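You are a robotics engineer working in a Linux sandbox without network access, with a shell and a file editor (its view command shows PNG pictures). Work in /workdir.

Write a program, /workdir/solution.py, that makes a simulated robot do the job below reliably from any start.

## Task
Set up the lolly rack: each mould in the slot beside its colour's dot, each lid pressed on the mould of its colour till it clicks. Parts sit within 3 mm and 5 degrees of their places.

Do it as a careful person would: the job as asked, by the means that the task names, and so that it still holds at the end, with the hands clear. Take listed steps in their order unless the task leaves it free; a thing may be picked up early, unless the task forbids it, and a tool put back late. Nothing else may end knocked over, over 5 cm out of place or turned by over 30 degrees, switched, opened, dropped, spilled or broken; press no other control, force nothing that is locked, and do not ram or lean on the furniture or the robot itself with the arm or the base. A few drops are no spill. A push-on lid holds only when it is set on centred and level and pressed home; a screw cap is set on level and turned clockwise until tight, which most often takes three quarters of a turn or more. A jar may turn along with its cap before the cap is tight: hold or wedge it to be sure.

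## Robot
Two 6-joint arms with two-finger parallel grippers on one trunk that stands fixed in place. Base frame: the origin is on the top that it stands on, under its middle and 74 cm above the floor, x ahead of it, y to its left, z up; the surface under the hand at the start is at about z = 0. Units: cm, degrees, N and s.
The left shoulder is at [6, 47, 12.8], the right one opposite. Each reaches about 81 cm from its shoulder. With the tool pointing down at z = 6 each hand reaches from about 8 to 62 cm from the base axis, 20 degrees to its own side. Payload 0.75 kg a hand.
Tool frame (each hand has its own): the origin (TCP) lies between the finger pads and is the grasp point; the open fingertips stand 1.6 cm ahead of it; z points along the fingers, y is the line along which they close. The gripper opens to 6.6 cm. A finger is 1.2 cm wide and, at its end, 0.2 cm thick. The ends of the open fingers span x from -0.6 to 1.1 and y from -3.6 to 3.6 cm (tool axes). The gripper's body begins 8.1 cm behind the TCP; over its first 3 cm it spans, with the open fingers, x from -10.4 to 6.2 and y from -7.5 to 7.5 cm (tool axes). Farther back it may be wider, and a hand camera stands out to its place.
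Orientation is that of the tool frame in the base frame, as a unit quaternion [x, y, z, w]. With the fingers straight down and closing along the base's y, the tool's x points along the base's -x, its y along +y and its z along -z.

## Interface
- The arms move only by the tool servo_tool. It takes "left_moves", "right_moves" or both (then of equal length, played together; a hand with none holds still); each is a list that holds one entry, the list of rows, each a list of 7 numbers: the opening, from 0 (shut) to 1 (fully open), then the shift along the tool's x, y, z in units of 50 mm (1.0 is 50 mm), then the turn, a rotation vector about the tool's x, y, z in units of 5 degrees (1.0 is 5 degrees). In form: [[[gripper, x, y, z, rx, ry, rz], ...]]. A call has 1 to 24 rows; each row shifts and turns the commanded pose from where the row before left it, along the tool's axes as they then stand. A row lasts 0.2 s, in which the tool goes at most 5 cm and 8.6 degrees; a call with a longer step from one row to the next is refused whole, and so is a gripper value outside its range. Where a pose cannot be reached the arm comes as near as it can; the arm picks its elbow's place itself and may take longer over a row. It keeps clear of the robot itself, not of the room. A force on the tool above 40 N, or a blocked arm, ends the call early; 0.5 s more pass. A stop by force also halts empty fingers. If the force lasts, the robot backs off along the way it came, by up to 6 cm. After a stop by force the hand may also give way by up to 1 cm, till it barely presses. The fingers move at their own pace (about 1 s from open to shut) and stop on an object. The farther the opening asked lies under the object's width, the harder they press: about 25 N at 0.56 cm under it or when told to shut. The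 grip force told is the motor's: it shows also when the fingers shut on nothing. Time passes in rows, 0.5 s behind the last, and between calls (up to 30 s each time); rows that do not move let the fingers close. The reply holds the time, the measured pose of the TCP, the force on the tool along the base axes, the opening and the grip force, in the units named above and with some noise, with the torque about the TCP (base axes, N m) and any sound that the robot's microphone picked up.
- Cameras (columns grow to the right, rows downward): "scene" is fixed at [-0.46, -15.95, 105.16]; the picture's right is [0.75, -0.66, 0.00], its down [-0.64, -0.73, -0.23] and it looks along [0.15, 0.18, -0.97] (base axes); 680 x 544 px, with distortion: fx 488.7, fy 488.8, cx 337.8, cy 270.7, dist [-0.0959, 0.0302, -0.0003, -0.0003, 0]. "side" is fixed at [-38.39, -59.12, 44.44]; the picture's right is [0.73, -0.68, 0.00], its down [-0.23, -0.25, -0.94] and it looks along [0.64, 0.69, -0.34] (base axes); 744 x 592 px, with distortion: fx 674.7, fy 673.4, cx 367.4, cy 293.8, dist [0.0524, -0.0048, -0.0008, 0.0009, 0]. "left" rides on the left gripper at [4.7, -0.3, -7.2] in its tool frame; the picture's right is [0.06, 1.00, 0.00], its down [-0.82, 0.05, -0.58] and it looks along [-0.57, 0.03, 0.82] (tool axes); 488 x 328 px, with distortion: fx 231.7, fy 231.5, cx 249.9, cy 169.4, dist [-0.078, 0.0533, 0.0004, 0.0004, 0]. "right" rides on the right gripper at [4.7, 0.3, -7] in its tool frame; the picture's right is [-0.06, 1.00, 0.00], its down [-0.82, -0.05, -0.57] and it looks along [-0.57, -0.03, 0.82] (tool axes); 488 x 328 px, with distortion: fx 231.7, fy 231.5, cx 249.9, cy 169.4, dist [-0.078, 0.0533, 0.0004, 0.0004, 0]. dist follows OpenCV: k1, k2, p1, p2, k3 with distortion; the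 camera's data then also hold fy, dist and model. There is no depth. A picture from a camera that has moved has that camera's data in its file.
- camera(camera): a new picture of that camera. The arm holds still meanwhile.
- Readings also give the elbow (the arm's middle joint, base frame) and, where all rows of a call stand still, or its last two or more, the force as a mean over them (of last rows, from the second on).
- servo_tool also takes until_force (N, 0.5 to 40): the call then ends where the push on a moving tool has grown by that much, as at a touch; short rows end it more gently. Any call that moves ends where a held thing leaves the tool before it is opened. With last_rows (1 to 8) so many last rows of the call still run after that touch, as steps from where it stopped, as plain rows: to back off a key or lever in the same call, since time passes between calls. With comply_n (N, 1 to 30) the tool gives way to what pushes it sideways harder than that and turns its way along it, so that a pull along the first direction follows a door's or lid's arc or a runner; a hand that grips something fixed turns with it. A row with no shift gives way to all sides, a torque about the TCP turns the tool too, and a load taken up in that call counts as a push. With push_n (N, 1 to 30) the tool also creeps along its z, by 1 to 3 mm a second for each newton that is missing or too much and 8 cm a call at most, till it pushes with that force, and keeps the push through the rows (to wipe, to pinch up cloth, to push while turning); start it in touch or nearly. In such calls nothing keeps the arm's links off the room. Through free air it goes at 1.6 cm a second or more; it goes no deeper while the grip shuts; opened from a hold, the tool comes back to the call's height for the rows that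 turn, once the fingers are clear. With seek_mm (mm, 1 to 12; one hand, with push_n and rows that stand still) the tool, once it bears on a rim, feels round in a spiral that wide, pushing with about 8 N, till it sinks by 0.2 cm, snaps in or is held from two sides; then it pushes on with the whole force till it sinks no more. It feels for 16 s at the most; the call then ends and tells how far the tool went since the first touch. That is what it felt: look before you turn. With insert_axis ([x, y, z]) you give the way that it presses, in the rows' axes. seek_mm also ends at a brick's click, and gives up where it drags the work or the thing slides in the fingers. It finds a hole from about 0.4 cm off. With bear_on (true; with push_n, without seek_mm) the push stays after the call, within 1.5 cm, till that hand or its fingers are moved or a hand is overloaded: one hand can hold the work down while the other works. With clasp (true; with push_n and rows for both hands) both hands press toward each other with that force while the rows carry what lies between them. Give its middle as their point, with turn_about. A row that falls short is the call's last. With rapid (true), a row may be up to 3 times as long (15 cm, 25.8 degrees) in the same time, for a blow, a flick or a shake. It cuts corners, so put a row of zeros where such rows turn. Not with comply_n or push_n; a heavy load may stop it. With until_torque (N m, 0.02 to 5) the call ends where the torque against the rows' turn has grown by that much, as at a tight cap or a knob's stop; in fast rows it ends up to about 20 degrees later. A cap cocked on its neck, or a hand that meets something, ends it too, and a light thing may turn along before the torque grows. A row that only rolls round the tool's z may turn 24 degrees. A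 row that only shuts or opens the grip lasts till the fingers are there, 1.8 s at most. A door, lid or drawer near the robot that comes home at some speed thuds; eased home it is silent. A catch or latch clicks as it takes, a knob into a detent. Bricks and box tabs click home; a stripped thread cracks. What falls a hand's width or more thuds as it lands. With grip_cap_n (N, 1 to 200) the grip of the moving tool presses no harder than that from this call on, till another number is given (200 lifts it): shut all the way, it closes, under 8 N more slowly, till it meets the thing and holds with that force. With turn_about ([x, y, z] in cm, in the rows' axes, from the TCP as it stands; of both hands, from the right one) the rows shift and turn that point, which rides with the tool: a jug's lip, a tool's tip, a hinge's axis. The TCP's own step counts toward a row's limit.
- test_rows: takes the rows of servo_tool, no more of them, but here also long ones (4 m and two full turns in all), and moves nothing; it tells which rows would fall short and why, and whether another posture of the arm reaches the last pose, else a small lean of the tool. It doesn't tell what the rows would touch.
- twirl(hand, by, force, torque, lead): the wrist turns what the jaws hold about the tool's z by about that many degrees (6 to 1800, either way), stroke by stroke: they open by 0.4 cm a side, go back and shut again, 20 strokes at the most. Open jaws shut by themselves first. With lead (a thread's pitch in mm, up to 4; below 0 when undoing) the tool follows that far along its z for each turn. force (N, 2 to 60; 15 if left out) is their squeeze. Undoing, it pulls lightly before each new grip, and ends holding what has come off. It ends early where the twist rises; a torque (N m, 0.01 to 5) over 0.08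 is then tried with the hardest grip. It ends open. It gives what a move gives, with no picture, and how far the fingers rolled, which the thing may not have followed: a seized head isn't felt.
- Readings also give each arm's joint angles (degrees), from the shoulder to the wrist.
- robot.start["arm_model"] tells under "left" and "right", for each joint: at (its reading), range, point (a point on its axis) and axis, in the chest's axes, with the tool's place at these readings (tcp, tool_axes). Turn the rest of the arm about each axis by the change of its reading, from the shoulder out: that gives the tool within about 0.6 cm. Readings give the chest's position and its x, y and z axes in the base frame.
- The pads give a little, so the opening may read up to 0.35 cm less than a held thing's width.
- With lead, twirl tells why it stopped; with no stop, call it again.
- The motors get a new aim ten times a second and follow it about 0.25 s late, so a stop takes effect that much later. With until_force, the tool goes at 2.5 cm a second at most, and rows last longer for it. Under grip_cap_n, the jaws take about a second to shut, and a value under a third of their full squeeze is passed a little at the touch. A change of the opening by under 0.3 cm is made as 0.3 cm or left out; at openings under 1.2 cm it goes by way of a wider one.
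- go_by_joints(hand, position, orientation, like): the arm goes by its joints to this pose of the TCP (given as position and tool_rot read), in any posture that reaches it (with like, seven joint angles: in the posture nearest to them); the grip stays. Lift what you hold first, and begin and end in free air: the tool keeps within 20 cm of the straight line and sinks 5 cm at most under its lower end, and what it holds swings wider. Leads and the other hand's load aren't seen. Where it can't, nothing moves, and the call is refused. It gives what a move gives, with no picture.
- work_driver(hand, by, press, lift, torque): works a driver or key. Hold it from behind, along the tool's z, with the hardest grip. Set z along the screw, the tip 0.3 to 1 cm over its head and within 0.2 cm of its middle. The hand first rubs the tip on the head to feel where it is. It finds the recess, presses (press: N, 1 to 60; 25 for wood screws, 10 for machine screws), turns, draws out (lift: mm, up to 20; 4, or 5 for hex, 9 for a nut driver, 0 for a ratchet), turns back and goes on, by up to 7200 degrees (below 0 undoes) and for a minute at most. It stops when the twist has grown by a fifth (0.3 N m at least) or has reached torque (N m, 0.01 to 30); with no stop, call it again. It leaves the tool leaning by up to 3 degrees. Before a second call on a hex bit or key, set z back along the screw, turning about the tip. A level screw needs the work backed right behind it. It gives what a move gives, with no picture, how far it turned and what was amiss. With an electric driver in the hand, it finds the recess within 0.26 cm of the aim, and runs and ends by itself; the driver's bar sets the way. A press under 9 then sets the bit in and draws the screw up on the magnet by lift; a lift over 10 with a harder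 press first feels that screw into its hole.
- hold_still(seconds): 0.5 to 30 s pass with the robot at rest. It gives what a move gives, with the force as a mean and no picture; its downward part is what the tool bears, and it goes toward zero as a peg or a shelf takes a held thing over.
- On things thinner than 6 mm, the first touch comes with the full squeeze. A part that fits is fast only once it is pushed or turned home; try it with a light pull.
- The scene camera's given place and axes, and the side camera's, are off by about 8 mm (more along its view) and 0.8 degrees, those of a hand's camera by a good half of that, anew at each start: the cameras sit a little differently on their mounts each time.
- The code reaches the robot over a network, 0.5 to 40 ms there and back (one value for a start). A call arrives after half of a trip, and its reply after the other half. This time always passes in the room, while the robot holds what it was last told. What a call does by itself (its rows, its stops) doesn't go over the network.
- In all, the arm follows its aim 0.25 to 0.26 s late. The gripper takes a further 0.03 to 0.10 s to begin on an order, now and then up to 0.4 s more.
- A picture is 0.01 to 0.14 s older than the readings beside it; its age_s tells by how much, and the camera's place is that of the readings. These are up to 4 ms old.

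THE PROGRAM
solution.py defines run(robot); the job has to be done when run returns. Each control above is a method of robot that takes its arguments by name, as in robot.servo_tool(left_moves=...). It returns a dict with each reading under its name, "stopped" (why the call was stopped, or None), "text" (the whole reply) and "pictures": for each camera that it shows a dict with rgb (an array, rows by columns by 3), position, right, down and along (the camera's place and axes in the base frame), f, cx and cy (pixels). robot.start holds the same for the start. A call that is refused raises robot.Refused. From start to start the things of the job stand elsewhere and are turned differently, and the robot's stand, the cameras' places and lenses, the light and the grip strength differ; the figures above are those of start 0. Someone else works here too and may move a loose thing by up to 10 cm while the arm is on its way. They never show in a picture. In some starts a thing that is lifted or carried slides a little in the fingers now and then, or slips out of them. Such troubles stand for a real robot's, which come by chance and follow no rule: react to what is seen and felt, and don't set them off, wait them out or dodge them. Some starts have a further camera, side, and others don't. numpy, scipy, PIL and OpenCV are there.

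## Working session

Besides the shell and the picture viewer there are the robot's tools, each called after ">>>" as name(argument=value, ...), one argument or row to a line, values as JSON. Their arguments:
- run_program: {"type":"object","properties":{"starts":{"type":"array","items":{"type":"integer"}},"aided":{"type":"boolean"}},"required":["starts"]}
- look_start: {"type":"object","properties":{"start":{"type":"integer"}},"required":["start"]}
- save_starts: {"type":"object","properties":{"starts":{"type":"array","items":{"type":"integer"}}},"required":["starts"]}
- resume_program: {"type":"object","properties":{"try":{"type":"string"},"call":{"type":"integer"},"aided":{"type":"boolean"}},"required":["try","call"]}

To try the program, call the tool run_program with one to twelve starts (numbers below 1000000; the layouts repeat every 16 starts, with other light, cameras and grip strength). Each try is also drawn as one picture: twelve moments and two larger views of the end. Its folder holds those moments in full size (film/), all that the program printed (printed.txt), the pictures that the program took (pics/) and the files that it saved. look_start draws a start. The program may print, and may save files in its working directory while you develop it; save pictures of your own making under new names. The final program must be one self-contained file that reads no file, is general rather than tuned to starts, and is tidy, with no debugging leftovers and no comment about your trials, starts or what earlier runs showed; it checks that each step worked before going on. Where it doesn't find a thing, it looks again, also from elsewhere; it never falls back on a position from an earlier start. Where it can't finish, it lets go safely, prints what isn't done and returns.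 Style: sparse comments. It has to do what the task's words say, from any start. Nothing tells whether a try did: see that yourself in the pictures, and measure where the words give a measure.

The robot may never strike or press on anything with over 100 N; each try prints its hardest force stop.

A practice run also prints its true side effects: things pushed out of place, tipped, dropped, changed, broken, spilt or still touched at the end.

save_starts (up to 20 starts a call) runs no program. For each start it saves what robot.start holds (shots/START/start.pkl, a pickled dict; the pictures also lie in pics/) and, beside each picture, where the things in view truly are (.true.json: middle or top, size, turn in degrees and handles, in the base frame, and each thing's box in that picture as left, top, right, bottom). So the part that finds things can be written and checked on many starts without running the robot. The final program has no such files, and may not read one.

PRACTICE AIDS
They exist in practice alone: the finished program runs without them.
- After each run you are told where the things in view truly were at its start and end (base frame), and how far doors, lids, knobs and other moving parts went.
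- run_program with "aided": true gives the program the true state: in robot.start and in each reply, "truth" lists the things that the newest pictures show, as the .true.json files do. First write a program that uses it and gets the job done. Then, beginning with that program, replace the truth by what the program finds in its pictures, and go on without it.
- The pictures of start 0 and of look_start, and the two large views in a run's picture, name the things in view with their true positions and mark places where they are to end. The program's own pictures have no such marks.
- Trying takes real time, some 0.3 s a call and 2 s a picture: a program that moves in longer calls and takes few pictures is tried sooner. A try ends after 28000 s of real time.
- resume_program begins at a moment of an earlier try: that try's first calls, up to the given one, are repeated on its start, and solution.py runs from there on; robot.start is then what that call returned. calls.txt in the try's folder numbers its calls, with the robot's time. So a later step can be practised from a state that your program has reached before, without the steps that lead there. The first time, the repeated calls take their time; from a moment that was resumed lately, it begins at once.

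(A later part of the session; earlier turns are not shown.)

>>> run_program(
  starts=[64,65,66,67,68,69,70,72,74,75,76,79],
  aided=true,
)

```text
start 64: the program ran to its end; ended at 728 s after 454 calls; force stops 0; side effects: none; picture: runs/019_start64/film.png
truly, at the start (base frame, cm): lolly rack middle [30.2, 3.4, 4.1], turned 112.0 degrees; red mould middle [35.2, 36.5, 4.4], turned 84.0 degrees; yellow mould middle [35.4, 25.1, 4.4], turned 31.0 degrees; green mould middle [25.0, 25.8, 4.4], turned -119.0 degrees; blue mould middle [20.7, 36.1, 4.4], turned 38.0 degrees; red lid middle [37.4, -32.8, 6.8], turned -81.0 degrees; yellow lid middle [19.3, -28.9, 1.8], turned -50.0 degrees; green lid middle [41.5, -20.7, 1.8], turned 96.0 degrees; blue lid middle [30.6, -22.6, 1.8], turned -57.0 degrees; lid holder middle [34.4, -33.3, 3.4], turned -81.0 degrees; leaflet middle [61.1, -0.1, 13.3], turned -94.0 degrees
truly, at the end (base frame, cm): lolly rack middle [30.2, 3.4, 4.1], turned 111.0 degrees; red mould middle [34.5, 0.4, 5.0], turned 111.0 degrees; yellow mould middle [31.3, 8.7, 5.0], turned -69.0 degrees; green mould middle [28.9, -1.8, 5.0], turned -69.0 degrees; blue mould middle [25.7, 6.6, 5.0], turned 112.0 degrees; red lid middle [34.5, 0.4, 8.9], turned -70.0 degrees; yellow lid middle [31.3, 8.7, 8.9], turned 112.0 degrees; green lid middle [28.9, -1.8, 8.9], turned 112.0 degrees; blue lid middle [25.7, 6.6, 8.9], turned 112.0 degrees; lid holder middle [34.4, -33.3, 3.4], turned -81.0 degrees
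8 -0.09 -0.06]
[454 728s] survey  
The rack is set up.
.........................................................................................................................................................................................................................................................................................................................................................................................................................................................................................................................................................................................................................................................................................................................................................................................................................................................................................................................................................................................................................................................................................................................................................................................................................................................................................................................................................................................................................................................................................................................................................................................................................................................................................................................................................................................................................................................................................................................................................................................................................................................................................................................................................................................................................................................................................................................................................................................................................................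.......................................................
[454 728s] END real 755s cpu 62s setbacks 2

start 65: the program ran to its end; ended at 1932 s after 1222 calls; force stops 0; side effects: none; picture: runs/019_start65/film.png
truly, at the start (base frame, cm): lolly rack middle [25.5, -3.8, 4.1], turned -13.0 degrees; red mould middle [20.8, 26.6, 4.4], turned -155.0 degrees; yellow mould middle [36.2, 24.5, 4.4], turned 92.0 degrees; green mould middle [16.4, 20.2, 4.4], turned 165.0 degrees; blue mould middle [20.1, 39.1, 4.4], turned 50.0 degrees; red lid middle [42.4, -31.0, 6.8], turned -81.0 degrees; yellow lid middle [24.1, -37.7, 1.8], turned 149.0 degrees; green lid middle [48.7, -37.8, 1.8], turned -92.0 degrees; blue lid middle [35.0, -24.6, 1.8], turned 72.0 degrees; lid holder middle [39.5, -31.5, 3.4], turned -81.0 degrees; leaflet middle [52.1, 7.0, 13.3], turned -84.0 degrees
truly, at the end (base frame, cm): lolly rack middle [25.5, -3.9, 4.1], turned -13.0 degrees; red mould middle [20.3, -5.8, 5.0], turned 167.0 degrees; yellow mould middle [29.1, -7.8, 5.0], turned 167.0 degrees; green mould middle [21.8, 0.1, 5.0], turned 167.0 degrees; blue mould middle [30.5, -2.0, 5.0], turned -13.0 degrees; red lid middle [20.3, -5.8, 8.9], turned 167.0 degrees; yellow lid middle [29.1, -7.8, 8.9], turned -12.0 degrees; green lid middle [21.8, 0.1, 8.9], turned 168.0 degrees; blue lid middle [30.5, -2.0, 8.9], turned 167.0 degrees; lid holder middle [39.5, -31.5, 3.4], turned -81.0 degrees
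  0.11]
[1222 1932s] survey  
The rack is set up.
..............................................................................................................................................................................................................................................................................................................................................................................................................................................................................................................................................................................................................................................................................................................................................................................................................................................................................................................................................................................................................................................................................................................................................................................................................................................................................................................................................................................................................................................................................................................................................................................................................................................................................................................................................................................................................................................................................................................................................................................................................................................................................................................................................................................................................................................................................................................................................................................................................................................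..................................................
[1222 1932s] END real 1918s cpu 123s setbacks 10

start 66: the program ran to its end; ended at 817 s after 539 calls; force stops 0; side effects: none; picture: runs/019_start66/film.png
truly, at the start (base frame, cm): lolly rack middle [30.3, 4.5, 4.1], turned 33.0 degrees; red mould middle [32.4, 43.0, 4.4], turned -154.0 degrees; yellow mould middle [39.1, 25.1, 4.4], turned -94.0 degrees; green mould middle [8.6, 8.5, 4.4], turned 0.0 degrees; blue mould middle [29.1, 22.9, 4.4], turned 54.0 degrees; red lid middle [35.4, -42.6, 1.8], turned -112.0 degrees; yellow lid middle [26.7, -16.3, 1.8], turned 28.0 degrees; green lid middle [47.0, -30.6, 1.8], turned 34.0 degrees; blue lid middle [22.8, -48.3, 1.8], turned -17.0 degrees; lid holder middle [29.3, -34.7, 3.4], turned -92.0 degrees; leaflet middle [57.0, -4.4, 13.3], turned -92.0 degrees
truly, at the end (base frame, cm): lolly rack middle [30.3, 4.6, 4.1], turned 33.0 degrees; red mould middle [28.2, -0.4, 5.0], turned -147.0 degrees; yellow mould middle [35.6, 4.6, 5.0], turned 33.0 degrees; green mould middle [24.9, 4.8, 5.0], turned -147.0 degrees; blue mould middle [32.4, 9.5, 5.0], turned -147.0 degrees; red lid middle [28.2, -0.4, 8.9], turned -147.0 degrees; yellow lid middle [35.6, 4.6, 8.9], turned 32.0 degrees; green lid middle [24.9, 4.8, 8.9], turned 33.0 degrees; blue lid middle [32.4, 9.5, 8.9], turned -147.0 degrees; lid holder middle [29.3, -34.7, 3.4], turned -92.0 degrees
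3  0.02 -0.01]
[539 817s] survey  
The rack is set up.
.........................................................................................................................................................................................................................................................................................................................................................................................................................................................................................................................................................................................................................................................................................................................................................................................................................................................................................................................................................................................................................................................................................................................................................................................................................................................................................................................................................................................................................................................................................................................................................................................................................................................................................................................................................................................................................................................................................................................................................................................................................................................................................................................................................................................................................................................................................................................................................................................................................................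.......................................................
[539 817s] END real 840s cpu 58s setbacks 1

start 67: the program ran to its end; ended at 658 s after 421 calls; force stops 0; side effects: none; picture: runs/019_start67/film.png
truly, at the start (base frame, cm): lolly rack middle [24.0, 5.9, 4.1], turned -103.0 degrees; red mould middle [28.3, 36.0, 4.4], turned -100.0 degrees; yellow mould middle [31.1, 24.1, 4.4], turned -26.0 degrees; green mould middle [22.5, 25.4, 4.4], turned -98.0 degrees; blue mould middle [20.2, 34.2, 4.4], turned 100.0 degrees; red lid middle [15.8, -26.1, 6.8], turned -89.0 degrees; yellow lid middle [18.9, -11.9, 1.8], turned 107.0 degrees; green lid middle [29.7, -20.4, 1.8], turned -108.0 degrees; blue lid middle [9.8, -26.2, 6.8], turned -89.0 degrees; leaflet middle [50.3, 9.1, 13.3], turned -81.0 degrees; lid holder middle [12.8, -26.1, 3.4], turned -89.0 degrees
truly, at the end (base frame, cm): lolly rack middle [24.0, 5.9, 4.1], turned -103.0 degrees; red mould middle [22.0, 10.9, 5.0], turned -104.0 degrees; yellow mould middle [20.0, 2.3, 5.0], turned -103.0 degrees; green mould middle [27.9, 9.7, 5.0], turned 77.0 degrees; blue mould middle [25.7, 0.8, 5.0], turned 77.0 degrees; red lid middle [22.0, 10.9, 8.9], turned -104.0 degrees; yellow lid middle [20.0, 2.3, 8.9], turned 78.0 degrees; green lid middle [27.9, 9.7, 8.9], turned 77.0 degrees; blue lid middle [25.7, 0.8, 8.9], turned -104.0 degrees; lid holder middle [12.8, -26.1, 3.4], turned -89.0 degrees; leaflet middle [50.3, 9.1, 13.3], turned -81.0 degrees
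 -0.03  0.03]
[421 658s] scan True
The rack is set up.
.........................................................................................................................................................................................................................................................................................................................................................................................................................................................................................................................................................................................................................................................................................................................................................................................................................................................................................................................................................................................................................................................................................................................................................................................................................................................................................................................................................................................................................................................................................................................................................................................................................................................................................................................................................................................................................................................................................................................................................................................................................................................................................................................................................................................................................................................................................................................................................................................................................................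.......................................................
[421 658s] END real 655s cpu 54s setbacks 1

start 68: the program ran to its end; ended at 1293 s after 829 calls; force stops 0; side effects: none; picture: runs/019_start68/film.png
truly, at the start (base frame, cm): lolly rack middle [32.8, 3.6, 4.1], turned -141.0 degrees; red mould middle [35.0, 33.7, 4.4], turned -118.0 degrees; yellow mould middle [42.6, 23.5, 4.4], turned 52.0 degrees; green mould middle [18.7, 25.3, 4.4], turned 129.0 degrees; blue mould middle [24.8, 49.0, 4.4], turned -40.0 degrees; red lid middle [35.5, -21.1, 1.8], turned -137.0 degrees; yellow lid middle [13.7, -29.6, 1.8], turned -142.0 degrees; green lid middle [41.3, -28.4, 1.8], turned 170.0 degrees; blue lid middle [26.9, -18.0, 1.8], turned 55.0 degrees; lid holder middle [25.7, -25.7, 3.4], turned -110.0 degrees; leaflet middle [59.9, 10.8, 13.3], turned -90.0 degrees
truly, at the end (base frame, cm): lolly rack middle [32.7, 3.7, 4.1], turned -141.0 degrees; red mould middle [34.4, 8.8, 5.0], turned 39.0 degrees; yellow mould middle [27.3, 3.2, 5.0], turned -141.0 degrees; green mould middle [38.0, 4.2, 5.0], turned -141.0 degrees; blue mould middle [31.1, -1.6, 5.0], turned -141.0 degrees; red lid middle [34.4, 8.8, 8.9], turned 39.0 degrees; yellow lid middle [27.3, 3.2, 8.9], turned 40.0 degrees; green lid middle [38.0, 4.2, 8.9], turned 39.0 degrees; blue lid middle [31.1, -1.6, 8.9], turned 39.0 degrees; lid holder middle [25.7, -25.7, 3.4], turned -110.0 degrees
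0.01  0.08]
[829 1293s] survey  
The rack is set up.
...........................................................................................................................................................................................................................................................................................................................................................................................................................................................................................................................................................................................................................................................................................................................................................................................................................................................................................................................................................................................................................................................................................................................................................................................................................................................................................................................................................................................................................................................................................................................................................................................................................................................................................................................................................................................................................................................................................................................................................................................................................................................................................................................................................................................................................................................................................................................................................................................................................................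.....................................................
[829 1293s] END real 1307s cpu 87s setbacks 6

start 69: the program ran to its end; ended at 801 s after 518 calls; force stops 0; side effects: none; picture: runs/019_start69/film.png
truly, at the start (base frame, cm): lolly rack middle [29.1, -4.2, 4.1], turned 112.0 degrees; red mould middle [29.3, 31.9, 4.4], turned -31.0 degrees; yellow mould middle [36.0, 14.4, 4.4], turned 177.0 degrees; green mould middle [8.3, 10.4, 4.4], turned -130.0 degrees; blue mould middle [26.1, 43.4, 4.4], turned -33.0 degrees; red lid middle [32.1, -23.4, 1.8], turned -63.0 degrees; yellow lid middle [18.1, -23.1, 1.8], turned -66.0 degrees; green lid middle [44.8, -39.9, 1.8], turned 174.0 degrees; blue lid middle [24.9, -45.1, 1.8], turned -120.0 degrees; lid holder middle [27.2, -31.0, 3.4], turned -93.0 degrees; leaflet middle [52.8, -7.4, 13.3], turned -92.0 degrees
truly, at the end (base frame, cm): lolly rack middle [29.0, -4.0, 4.1], turned 112.0 degrees; red mould middle [33.3, -7.0, 5.0], turned -68.0 degrees; yellow mould middle [30.0, 1.4, 5.0], turned 112.0 degrees; green mould middle [27.9, -9.3, 5.0], turned -68.0 degrees; blue mould middle [24.5, -1.0, 5.0], turned -68.0 degrees; red lid middle [33.3, -7.0, 8.9], turned -68.0 degrees; yellow lid middle [30.0, 1.4, 8.9], turned 112.0 degrees; green lid middle [27.9, -9.3, 8.9], turned 112.0 degrees; blue lid middle [24.5, -1.0, 8.9], turned -68.0 degrees; lid holder middle [27.2, -31.0, 3.4], turned -93.0 degrees
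3  0.04 -0.12]
[518 801s] survey  
The rack is set up.
.........................................................................................................................................................................................................................................................................................................................................................................................................................................................................................................................................................................................................................................................................................................................................................................................................................................................................................................................................................................................................................................................................................................................................................................................................................................................................................................................................................................................................................................................................................................................................................................................................................................................................................................................................................................................................................................................................................................................................................................................................................................................................................................................................................................................................................................................................................................................................................................................................................................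.......................................................
[518 801s] END real 828s cpu 71s setbacks 2

start 70: the program ran to its end; ended at 792 s after 506 calls; force stops 0; side effects: none; picture: runs/019_start70/film.png
truly, at the start (base frame, cm): lolly rack middle [21.0, -6.9, 4.1], turned 8.0 degrees; red mould middle [34.6, 39.8, 4.4], turned -38.0 degrees; yellow mould middle [46.0, 10.8, 4.4], turned -87.0 degrees; green mould middle [23.0, 10.5, 4.4], turned -61.0 degrees; blue mould middle [33.2, 16.4, 4.4], turned -94.0 degrees; red lid middle [30.2, -35.8, 1.8], turned -101.0 degrees; yellow lid middle [14.3, -20.5, 1.8], turned -49.0 degrees; green lid middle [39.7, -33.6, 1.8], turned -35.0 degrees; blue lid middle [24.7, -19.5, 1.8], turned 49.0 degrees; lid holder middle [27.8, -28.7, 3.4], turned -78.0 degrees; leaflet middle [62.8, -4.5, 13.3], turned -90.0 degrees
truly, at the end (base frame, cm): lolly rack middle [21.0, -6.7, 4.1], turned 8.0 degrees; red mould middle [17.0, -10.3, 5.0], turned -172.0 degrees; yellow mould middle [25.9, -9.0, 5.0], turned -172.0 degrees; green mould middle [16.0, -4.4, 5.0], turned 8.0 degrees; blue mould middle [25.0, -3.1, 5.0], turned -172.0 degrees; red lid middle [17.0, -10.3, 8.9], turned 8.0 degrees; yellow lid middle [25.9, -9.0, 8.9], turned -173.0 degrees; green lid middle [16.0, -4.4, 8.9], turned -173.0 degrees; blue lid middle [25.0, -3.1, 8.9], turned -172.0 degrees; lid holder middle [27.8, -28.7, 3.4], turned -78.0 degrees
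1  0.    0.15]
[506 792s] survey  
The rack is set up.
.........................................................................................................................................................................................................................................................................................................................................................................................................................................................................................................................................................................................................................................................................................................................................................................................................................................................................................................................................................................................................................................................................................................................................................................................................................................................................................................................................................................................................................................................................................................................................................................................................................................................................................................................................................................................................................................................................................................................................................................................................................................................................................................................................................................................................................................................................................................................................................................................................................................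.......................................................
[506 792s] END real 825s cpu 69s setbacks 3

start 72: the program ran to its end; ended at 904 s after 586 calls; force stops 0; side effects: none; picture: runs/019_start72/film.png
truly, at the start (base frame, cm): lolly rack middle [24.1, -10.9, 4.1], turned 175.0 degrees; red mould middle [35.4, 28.2, 4.4], turned -172.0 degrees; yellow mould middle [26.5, 9.2, 4.4], turned 36.0 degrees; green mould middle [15.3, 9.2, 4.4], turned 180.0 degrees; blue mould middle [36.9, 17.0, 4.4], turned -89.0 degrees; red lid middle [38.9, -28.8, 1.8], turned 26.0 degrees; yellow lid middle [26.6, -46.5, 6.6], turned -168.0 degrees; green lid middle [55.2, -42.9, 1.8], turned -25.0 degrees; blue lid middle [33.2, -39.3, 6.7], turned 52.0 degrees; lid holder middle [39.5, -43.6, 3.4], turned -86.0 degrees; leaflet middle [60.4, -2.5, 13.3], turned -97.0 degrees
truly, at the end (base frame, cm): lolly rack middle [24.1, -10.7, 4.1], turned 175.0 degrees; red mould middle [28.7, -8.1, 5.0], turned 175.0 degrees; yellow mould middle [19.8, -7.4, 5.0], turned 175.0 degrees; green mould middle [28.2, -14.1, 5.0], turned 175.0 degrees; blue mould middle [19.3, -13.3, 5.0], turned -5.0 degrees; red lid middle [28.7, -8.1, 8.9], turned -5.0 degrees; yellow lid middle [19.8, -7.4, 8.9], turned 174.0 degrees; green lid middle [28.2, -14.1, 8.9], turned -5.0 degrees; blue lid middle [19.3, -13.3, 8.9], turned -5.0 degrees; lid holder middle [39.5, -43.7, 3.4], turned -86.0 degrees
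1 -0.01  0.27]
[586 904s] survey  
The rack is set up.
.........................................................................................................................................................................................................................................................................................................................................................................................................................................................................................................................................................................................................................................................................................................................................................................................................................................................................................................................................................................................................................................................................................................................................................................................................................................................................................................................................................................................................................................................................................................................................................................................................................................................................................................................................................................................................................................................................................................................................................................................................................................................................................................................................................................................................................................................................................................................................................................................................................................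.......................................................
[586 904s] END real 926s cpu 79s setbacks 5

start 74: the program ran to its end; ended at 678 s after 430 calls; force stops 0; side effects: none; picture: runs/019_start74/film.png
truly, at the start (base frame, cm): lolly rack middle [25.4, 2.6, 4.1], turned -30.0 degrees; red mould middle [27.8, 31.8, 4.4], turned -58.0 degrees; yellow mould middle [37.0, 21.7, 4.4], turned -89.0 degrees; green mould middle [28.8, 19.8, 4.4], turned -178.0 degrees; blue mould middle [19.5, 31.2, 4.4], turned -164.0 degrees; red lid middle [39.4, -23.6, 6.6], turned -76.0 degrees; yellow lid middle [16.7, -30.4, 1.8], turned -149.0 degrees; green lid middle [39.5, -36.6, 1.8], turned 51.0 degrees; blue lid middle [32.1, -22.1, 6.7], turned -142.0 degrees; lid holder middle [30.9, -26.7, 3.4], turned -104.0 degrees; leaflet middle [55.2, 15.8, 13.3], turned -96.0 degrees
truly, at the end (base frame, cm): lolly rack middle [25.3, 2.6, 4.1], turned -30.0 degrees; red mould middle [20.0, 2.2, 5.0], turned -30.0 degrees; yellow mould middle [27.7, -2.1, 5.0], turned -30.0 degrees; green mould middle [22.9, 7.6, 5.0], turned 150.0 degrees; blue mould middle [30.6, 2.9, 5.0], turned 150.0 degrees; red lid middle [20.0, 2.2, 8.9], turned 149.0 degrees; yellow lid middle [27.7, -2.1, 8.9], turned 150.0 degrees; green lid middle [22.9, 7.6, 8.9], turned 149.0 degrees; blue lid middle [30.6, 2.9, 8.9], turned 150.0 degrees; lid holder middle [30.9, -26.7, 3.4], turned -105.0 degrees
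2  0.02  0.1 ]
[430 678s] survey  
The rack is set up.
.........................................................................................................................................................................................................................................................................................................................................................................................................................................................................................................................................................................................................................................................................................................................................................................................................................................................................................................................................................................................................................................................................................................................................................................................................................................................................................................................................................................................................................................................................................................................................................................................................................................................................................................................................................................................................................................................................................................................................................................................................................................................................................................................................................................................................................................................................................................................................................................................................................................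.......................................................
[430 678s] END real 700s cpu 56s setbacks 2

start 75: the program ran to its end; ended at 1198 s after 742 calls; force stops 0; side effects: none; picture: runs/019_start75/film.png
truly, at the start (base frame, cm): lolly rack middle [28.1, 1.9, 4.1], turned -16.0 degrees; red mould middle [41.2, 45.5, 4.4], turned -52.0 degrees; yellow mould middle [48.2, 24.6, 4.4], turned 63.0 degrees; green mould middle [31.1, 19.6, 4.4], turned -173.0 degrees; blue mould middle [23.7, 31.6, 4.4], turned 95.0 degrees; red lid middle [33.5, -19.4, 1.8], turned 138.0 degrees; yellow lid middle [24.7, -17.0, 1.8], turned -85.0 degrees; green lid middle [49.0, -27.5, 1.8], turned 163.0 degrees; blue lid middle [31.3, -32.9, 6.8], turned -90.0 degrees; lid holder middle [34.3, -32.8, 3.4], turned -90.0 degrees; leaflet middle [60.9, -1.7, 13.3], turned -90.0 degrees
truly, at the end (base frame, cm): lolly rack middle [28.0, 1.8, 4.1], turned -16.0 degrees; red mould middle [22.9, 0.2, 5.0], turned -15.0 degrees; yellow mould middle [31.5, -2.2, 5.0], turned -16.0 degrees; green mould middle [24.4, 5.9, 5.0], turned 164.0 degrees; blue mould middle [33.1, 3.4, 5.0], turned 164.0 degrees; red lid middle [22.9, 0.2, 9.0], turned 166.0 degrees; yellow lid middle [31.5, -2.2, 8.9], turned -16.0 degrees; green lid middle [24.4, 5.9, 8.9], turned 165.0 degrees; blue lid middle [33.1, 3.4, 8.9], turned -15.0 degrees; lid holder middle [34.3, -32.9, 3.4], turned -90.0 degrees
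05]
[742 1198s] survey rl:? 
Not in place: red lid.
............................................................................................................................................................................................................................................................................................................................................................................................................................................................................................................................................................................................................................................................................................................................................................................................................................................................................................................................................................................................................................................................................................................................................................................................................................................................................................................................................................................................................................................................................................................................................................................................................................................................................................................................................................................................................................................................................................................................................................................................................................................................................................................................................................................................................................................................................................................................................................................................................................................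....................................................
[742 1198s] END real 1061s cpu 82s setbacks 12

start 76: the program ran to its end; ended at 1205 s after 780 calls; force stops 0; side effects: none; picture: runs/019_start76/film.png
truly, at the start (base frame, cm): lolly rack middle [26.9, -11.0, 4.1], turned 128.0 degrees; red mould middle [50.4, 21.5, 4.4], turned -174.0 degrees; yellow mould middle [22.0, 8.3, 4.4], turned -92.0 degrees; green mould middle [29.6, 22.0, 4.4], turned -53.0 degrees; blue mould middle [19.7, 35.5, 4.4], turned 108.0 degrees; red lid middle [38.6, -33.1, 6.5], turned 80.0 degrees; yellow lid middle [17.0, -31.3, 1.8], turned 176.0 degrees; green lid middle [48.6, -40.8, 1.8], turned 136.0 degrees; blue lid middle [30.7, -46.3, 1.8], turned 78.0 degrees; lid holder middle [33.9, -38.4, 3.4], turned -92.0 degrees; leaflet middle [59.1, -3.6, 13.3], turned -92.0 degrees
truly, at the end (base frame, cm): lolly rack middle [27.0, -10.7, 4.1], turned 128.0 degrees; red mould middle [32.2, -12.4, 5.0], turned -52.0 degrees; yellow mould middle [26.5, -5.3, 5.0], turned -51.0 degrees; green mould middle [27.5, -16.1, 5.0], turned -52.0 degrees; blue mould middle [21.9, -9.0, 5.0], turned -51.0 degrees; red lid middle [32.2, -12.4, 8.9], turned -51.0 degrees; yellow lid middle [26.5, -5.3, 8.9], turned 128.0 degrees; green lid middle [27.5, -16.1, 8.9], turned 128.0 degrees; blue lid middle [21.9, -9.0, 8.9], turned 128.0 degrees; lid holder middle [33.9, -38.4, 3.4], turned -92.0 degrees
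0.02  0.05]
[780 1204s] survey  
The rack is set up.
...........................................................................................................................................................................................................................................................................................................................................................................................................................................................................................................................................................................................................................................................................................................................................................................................................................................................................................................................................................................................................................................................................................................................................................................................................................................................................................................................................................................................................................................................................................................................................................................................................................................................................................................................................................................................................................................................................................................................................................................................................................................................................................................................................................................................................................................................................................................................................................................................................................................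.....................................................
[780 1204s] END real 1215s cpu 79s setbacks 5

start 79: the program ran to its end; ended at 972 s after 623 calls; force stops 0; side effects: none; picture: runs/019_start79/film.png
truly, at the start (base frame, cm): lolly rack middle [25.9, -7.5, 4.1], turned -50.0 degrees; red mould middle [35.5, 29.3, 4.4], turned -78.0 degrees; yellow mould middle [34.7, 8.5, 4.4], turned 170.0 degrees; green mould middle [13.7, 12.4, 4.4], turned -119.0 degrees; blue mould middle [14.4, 32.1, 4.4], turned 69.0 degrees; red lid middle [37.2, -33.5, 1.8], turned 86.0 degrees; yellow lid middle [19.9, -34.6, 1.8], turned -176.0 degrees; green lid middle [47.5, -36.9, 1.8], turned 162.0 degrees; blue lid middle [29.5, -43.0, 6.8], turned -102.0 degrees; lid holder middle [32.5, -43.6, 3.4], turned -102.0 degrees; leaflet middle [54.0, -2.8, 13.3], turned -97.0 degrees
truly, at the end (base frame, cm): lolly rack middle [26.0, -7.4, 4.1], turned -50.0 degrees; red mould middle [20.7, -5.9, 5.0], turned -50.0 degrees; yellow mould middle [26.6, -12.9, 5.0], turned 130.0 degrees; green mould middle [25.4, -2.0, 5.0], turned -50.0 degrees; blue mould middle [31.2, -8.8, 5.0], turned -50.0 degrees; red lid middle [20.7, -5.9, 8.9], turned 131.0 degrees; yellow lid middle [26.6, -12.9, 8.9], turned -50.0 degrees; green lid middle [25.4, -2.0, 8.9], turned 130.0 degrees; blue lid middle [31.2, -8.8, 8.9], turned -50.0 degrees; lid holder middle [32.5, -43.6, 3.4], turned -102.0 degrees
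2  0.    0.05]
[623 972s] survey  
The rack is set up.
.........................................................................................................................................................................................................................................................................................................................................................................................................................................................................................................................................................................................................................................................................................................................................................................................................................................................................................................................................................................................................................................................................................................................................................................................................................................................................................................................................................................................................................................................................................................................................................................................................................................................................................................................................................................................................................................................................................................................................................................................................................................................................................................................................................................................................................................................................................................................................................................................................................................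.......................................................
[623 972s] END real 978s cpu 74s setbacks 5
```

```bash
cd /workdir; ls; ls dev runs | head -100; wc -l src/*.py; cat dev/q.sh dev/r.sh; dev/q.sh 019 75 | tail -60
```

```text
dev
final.py
pics
runs
shots
solution.py
src
src_old
start0
dev:
__pycache__
a.png
b.png
build.py
col.py
dv.py
ed.py
ex.py
f1.py
f2.py
fi1.py
fr1.py
fs.py
gr1.py
harness.py
ho1.py
ih1.py
ih10.py
ih11.py
ih12.py
ih13.py
ih14.py
ih15.py
ih2.py
ih3.py
ih4.py
ih5.py
ih6.py
ih7.py
ih8.py
ih9.py
j1.py
j2.py
k1.py
mont.py
pl1.py
pl2.py
pl3.py
pl4.py
pl5.py
pl6.py
pl7.py
pv.py
pv2.py
q.sh
r.sh
replay.py
rk1.py
rk2.py
rk3.py
rk4.py
scene0.png
scene1.png
scene2.png
scene3.png
se1.py
se2.py
se3.py
se4.py
se5.py
sh1.py
sh2.py
shaken.py
simple.py
tk.py
truth.py
w1.py
z1.py

runs:
002_start3
003_start11
004_start3
005_start3
007_start11
008_start3
009_start3
010_start3
011_start3
012_start3
013_start3
014_start0
014_start3
015_start1
015_start10
015_start14
015_start5
015_start6
015_start8
016_start12
016_start13
016_start15
016_start16
016_start2
016_start21
016_start22
016_start24
016_start30
016_start4
  195 src/arm.py
   72 src/calib.py
  314 src/find.py
  166 src/geo.py
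  385 src/job.py
   85 src/kin.py
  229 src/plan.py
  121 src/shapes.py
  263 src/vision.py
   84 src/world.py
 1914 total
#!/bin/bash
grep -E "FAKE|scan|Setback|MOVED|STOPPED|plan|in place|While|no way|heard|shut|END|Error|Traceback" /workdir/runs/$1_start$2/printed.txt | cut -c1-${3:-170} | uniq -f2
#!/bin/bash
awk -F'[][ ]' -v a=$3 -v b=$4 '{if($1==""){n=$2}} n>=a && n<=b' /workdir/runs/$1_start$2/printed.txt | cut -c1-${5:-200} | sed 's/  */ /g'
[167 291s] plan red mould fit
The red mould is in place.
[190 325s] plan blue lid pick R Hx21 > fit
[190 325s] FAKE before inspect blue lid [0.76 6.99 0.  ]
[194 337s] plan blue lid pick R Hx21 > fit
[204 349s]    shut 1.66
[206 351s] plan blue lid fit
[228 382s]     heard: snap
The blue lid is in place.
[236 394s] plan green lid pick R Hx105 > hand over L Ty120 > hand over R Hx14 > fit
[248 409s]    shut 1.66
[250 412s] plan green lid hand over L Ty120 > hand over R Hx14 > fit
[263 430s]    shut 0.20
[267 437s] plan green lid hand over R Hx14 > fit
[278 452s]    shut 1.86
[283 462s] plan green lid fit
[298 484s]     heard: snap
The green lid is in place.
[306 495s] plan yellow lid pick R Tx-105 > hand over L Hy-14 > fit
[317 509s]    shut 0.97
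[319 512s] plan yellow lid hand over L Hy-14 > fit
[336 538s]    shut 1.12
[340 545s] plan yellow lid fit
[361 577s]     heard: snap
The yellow lid is in place.
[370 594s] plan red lid pick R Tx90 > hand over L Hy7 > fit
[385 612s]    shut 0.83
[387 615s] plan red lid hand over L Hy7 > fit
[406 639s]    shut 1.08
[410 645s] plan red lid fit
[411 648s] FAKE drop red lid at [23.39 -0.76 24.39]
[413 650s]    shut 0.00
Setback with the red lid: fake drop.
[422 663s] plan red lid pick L Hy14 > fit
Setback with the red lid: it is not where it was.
[435 684s] plan red lid pick L Hy14 > fit
Setback with the red lid: it is not where it was.
[474 764s] scan True
[474 764s] plan red lid pick R Ty-105 > hand over L Hy0 > fit
Setback with the red lid: it is not where it was.
[517 832s] scan True
[517 832s] plan red lid pick R Ty-90 > hand over L Hy0 > fit
Setback with the red lid: it is not where it was.
[559 899s] scan True
[559 899s] plan red lid pick L Hy-21 > fit
Setback with the red lid: it is not where it was.
[601 966s] scan True
[601 966s] plan red lid pick R Hy-45 > fit
Setback with the red lid: it is not where it was.
[645 1043s] scan True
[645 1043s] plan red lid pick R Ty-90 > hand over L Hy0 > fit
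Setback with the red lid: it is not where it was.
[687 1109s] scan True
[687 1109s] plan red lid pick R Ty-105 > hand over L Hy0 > fit
Setback with the red lid: it is not where it was.
[729 1176s] scan True
[729 1176s] plan red lid pick R Ty-90 > hand over L Hy0 > fit
Setback with the red lid: it is not where it was.
Not in place: red lid.
[742 1198s] END real 1061s cpu 82s setbacks 12
```

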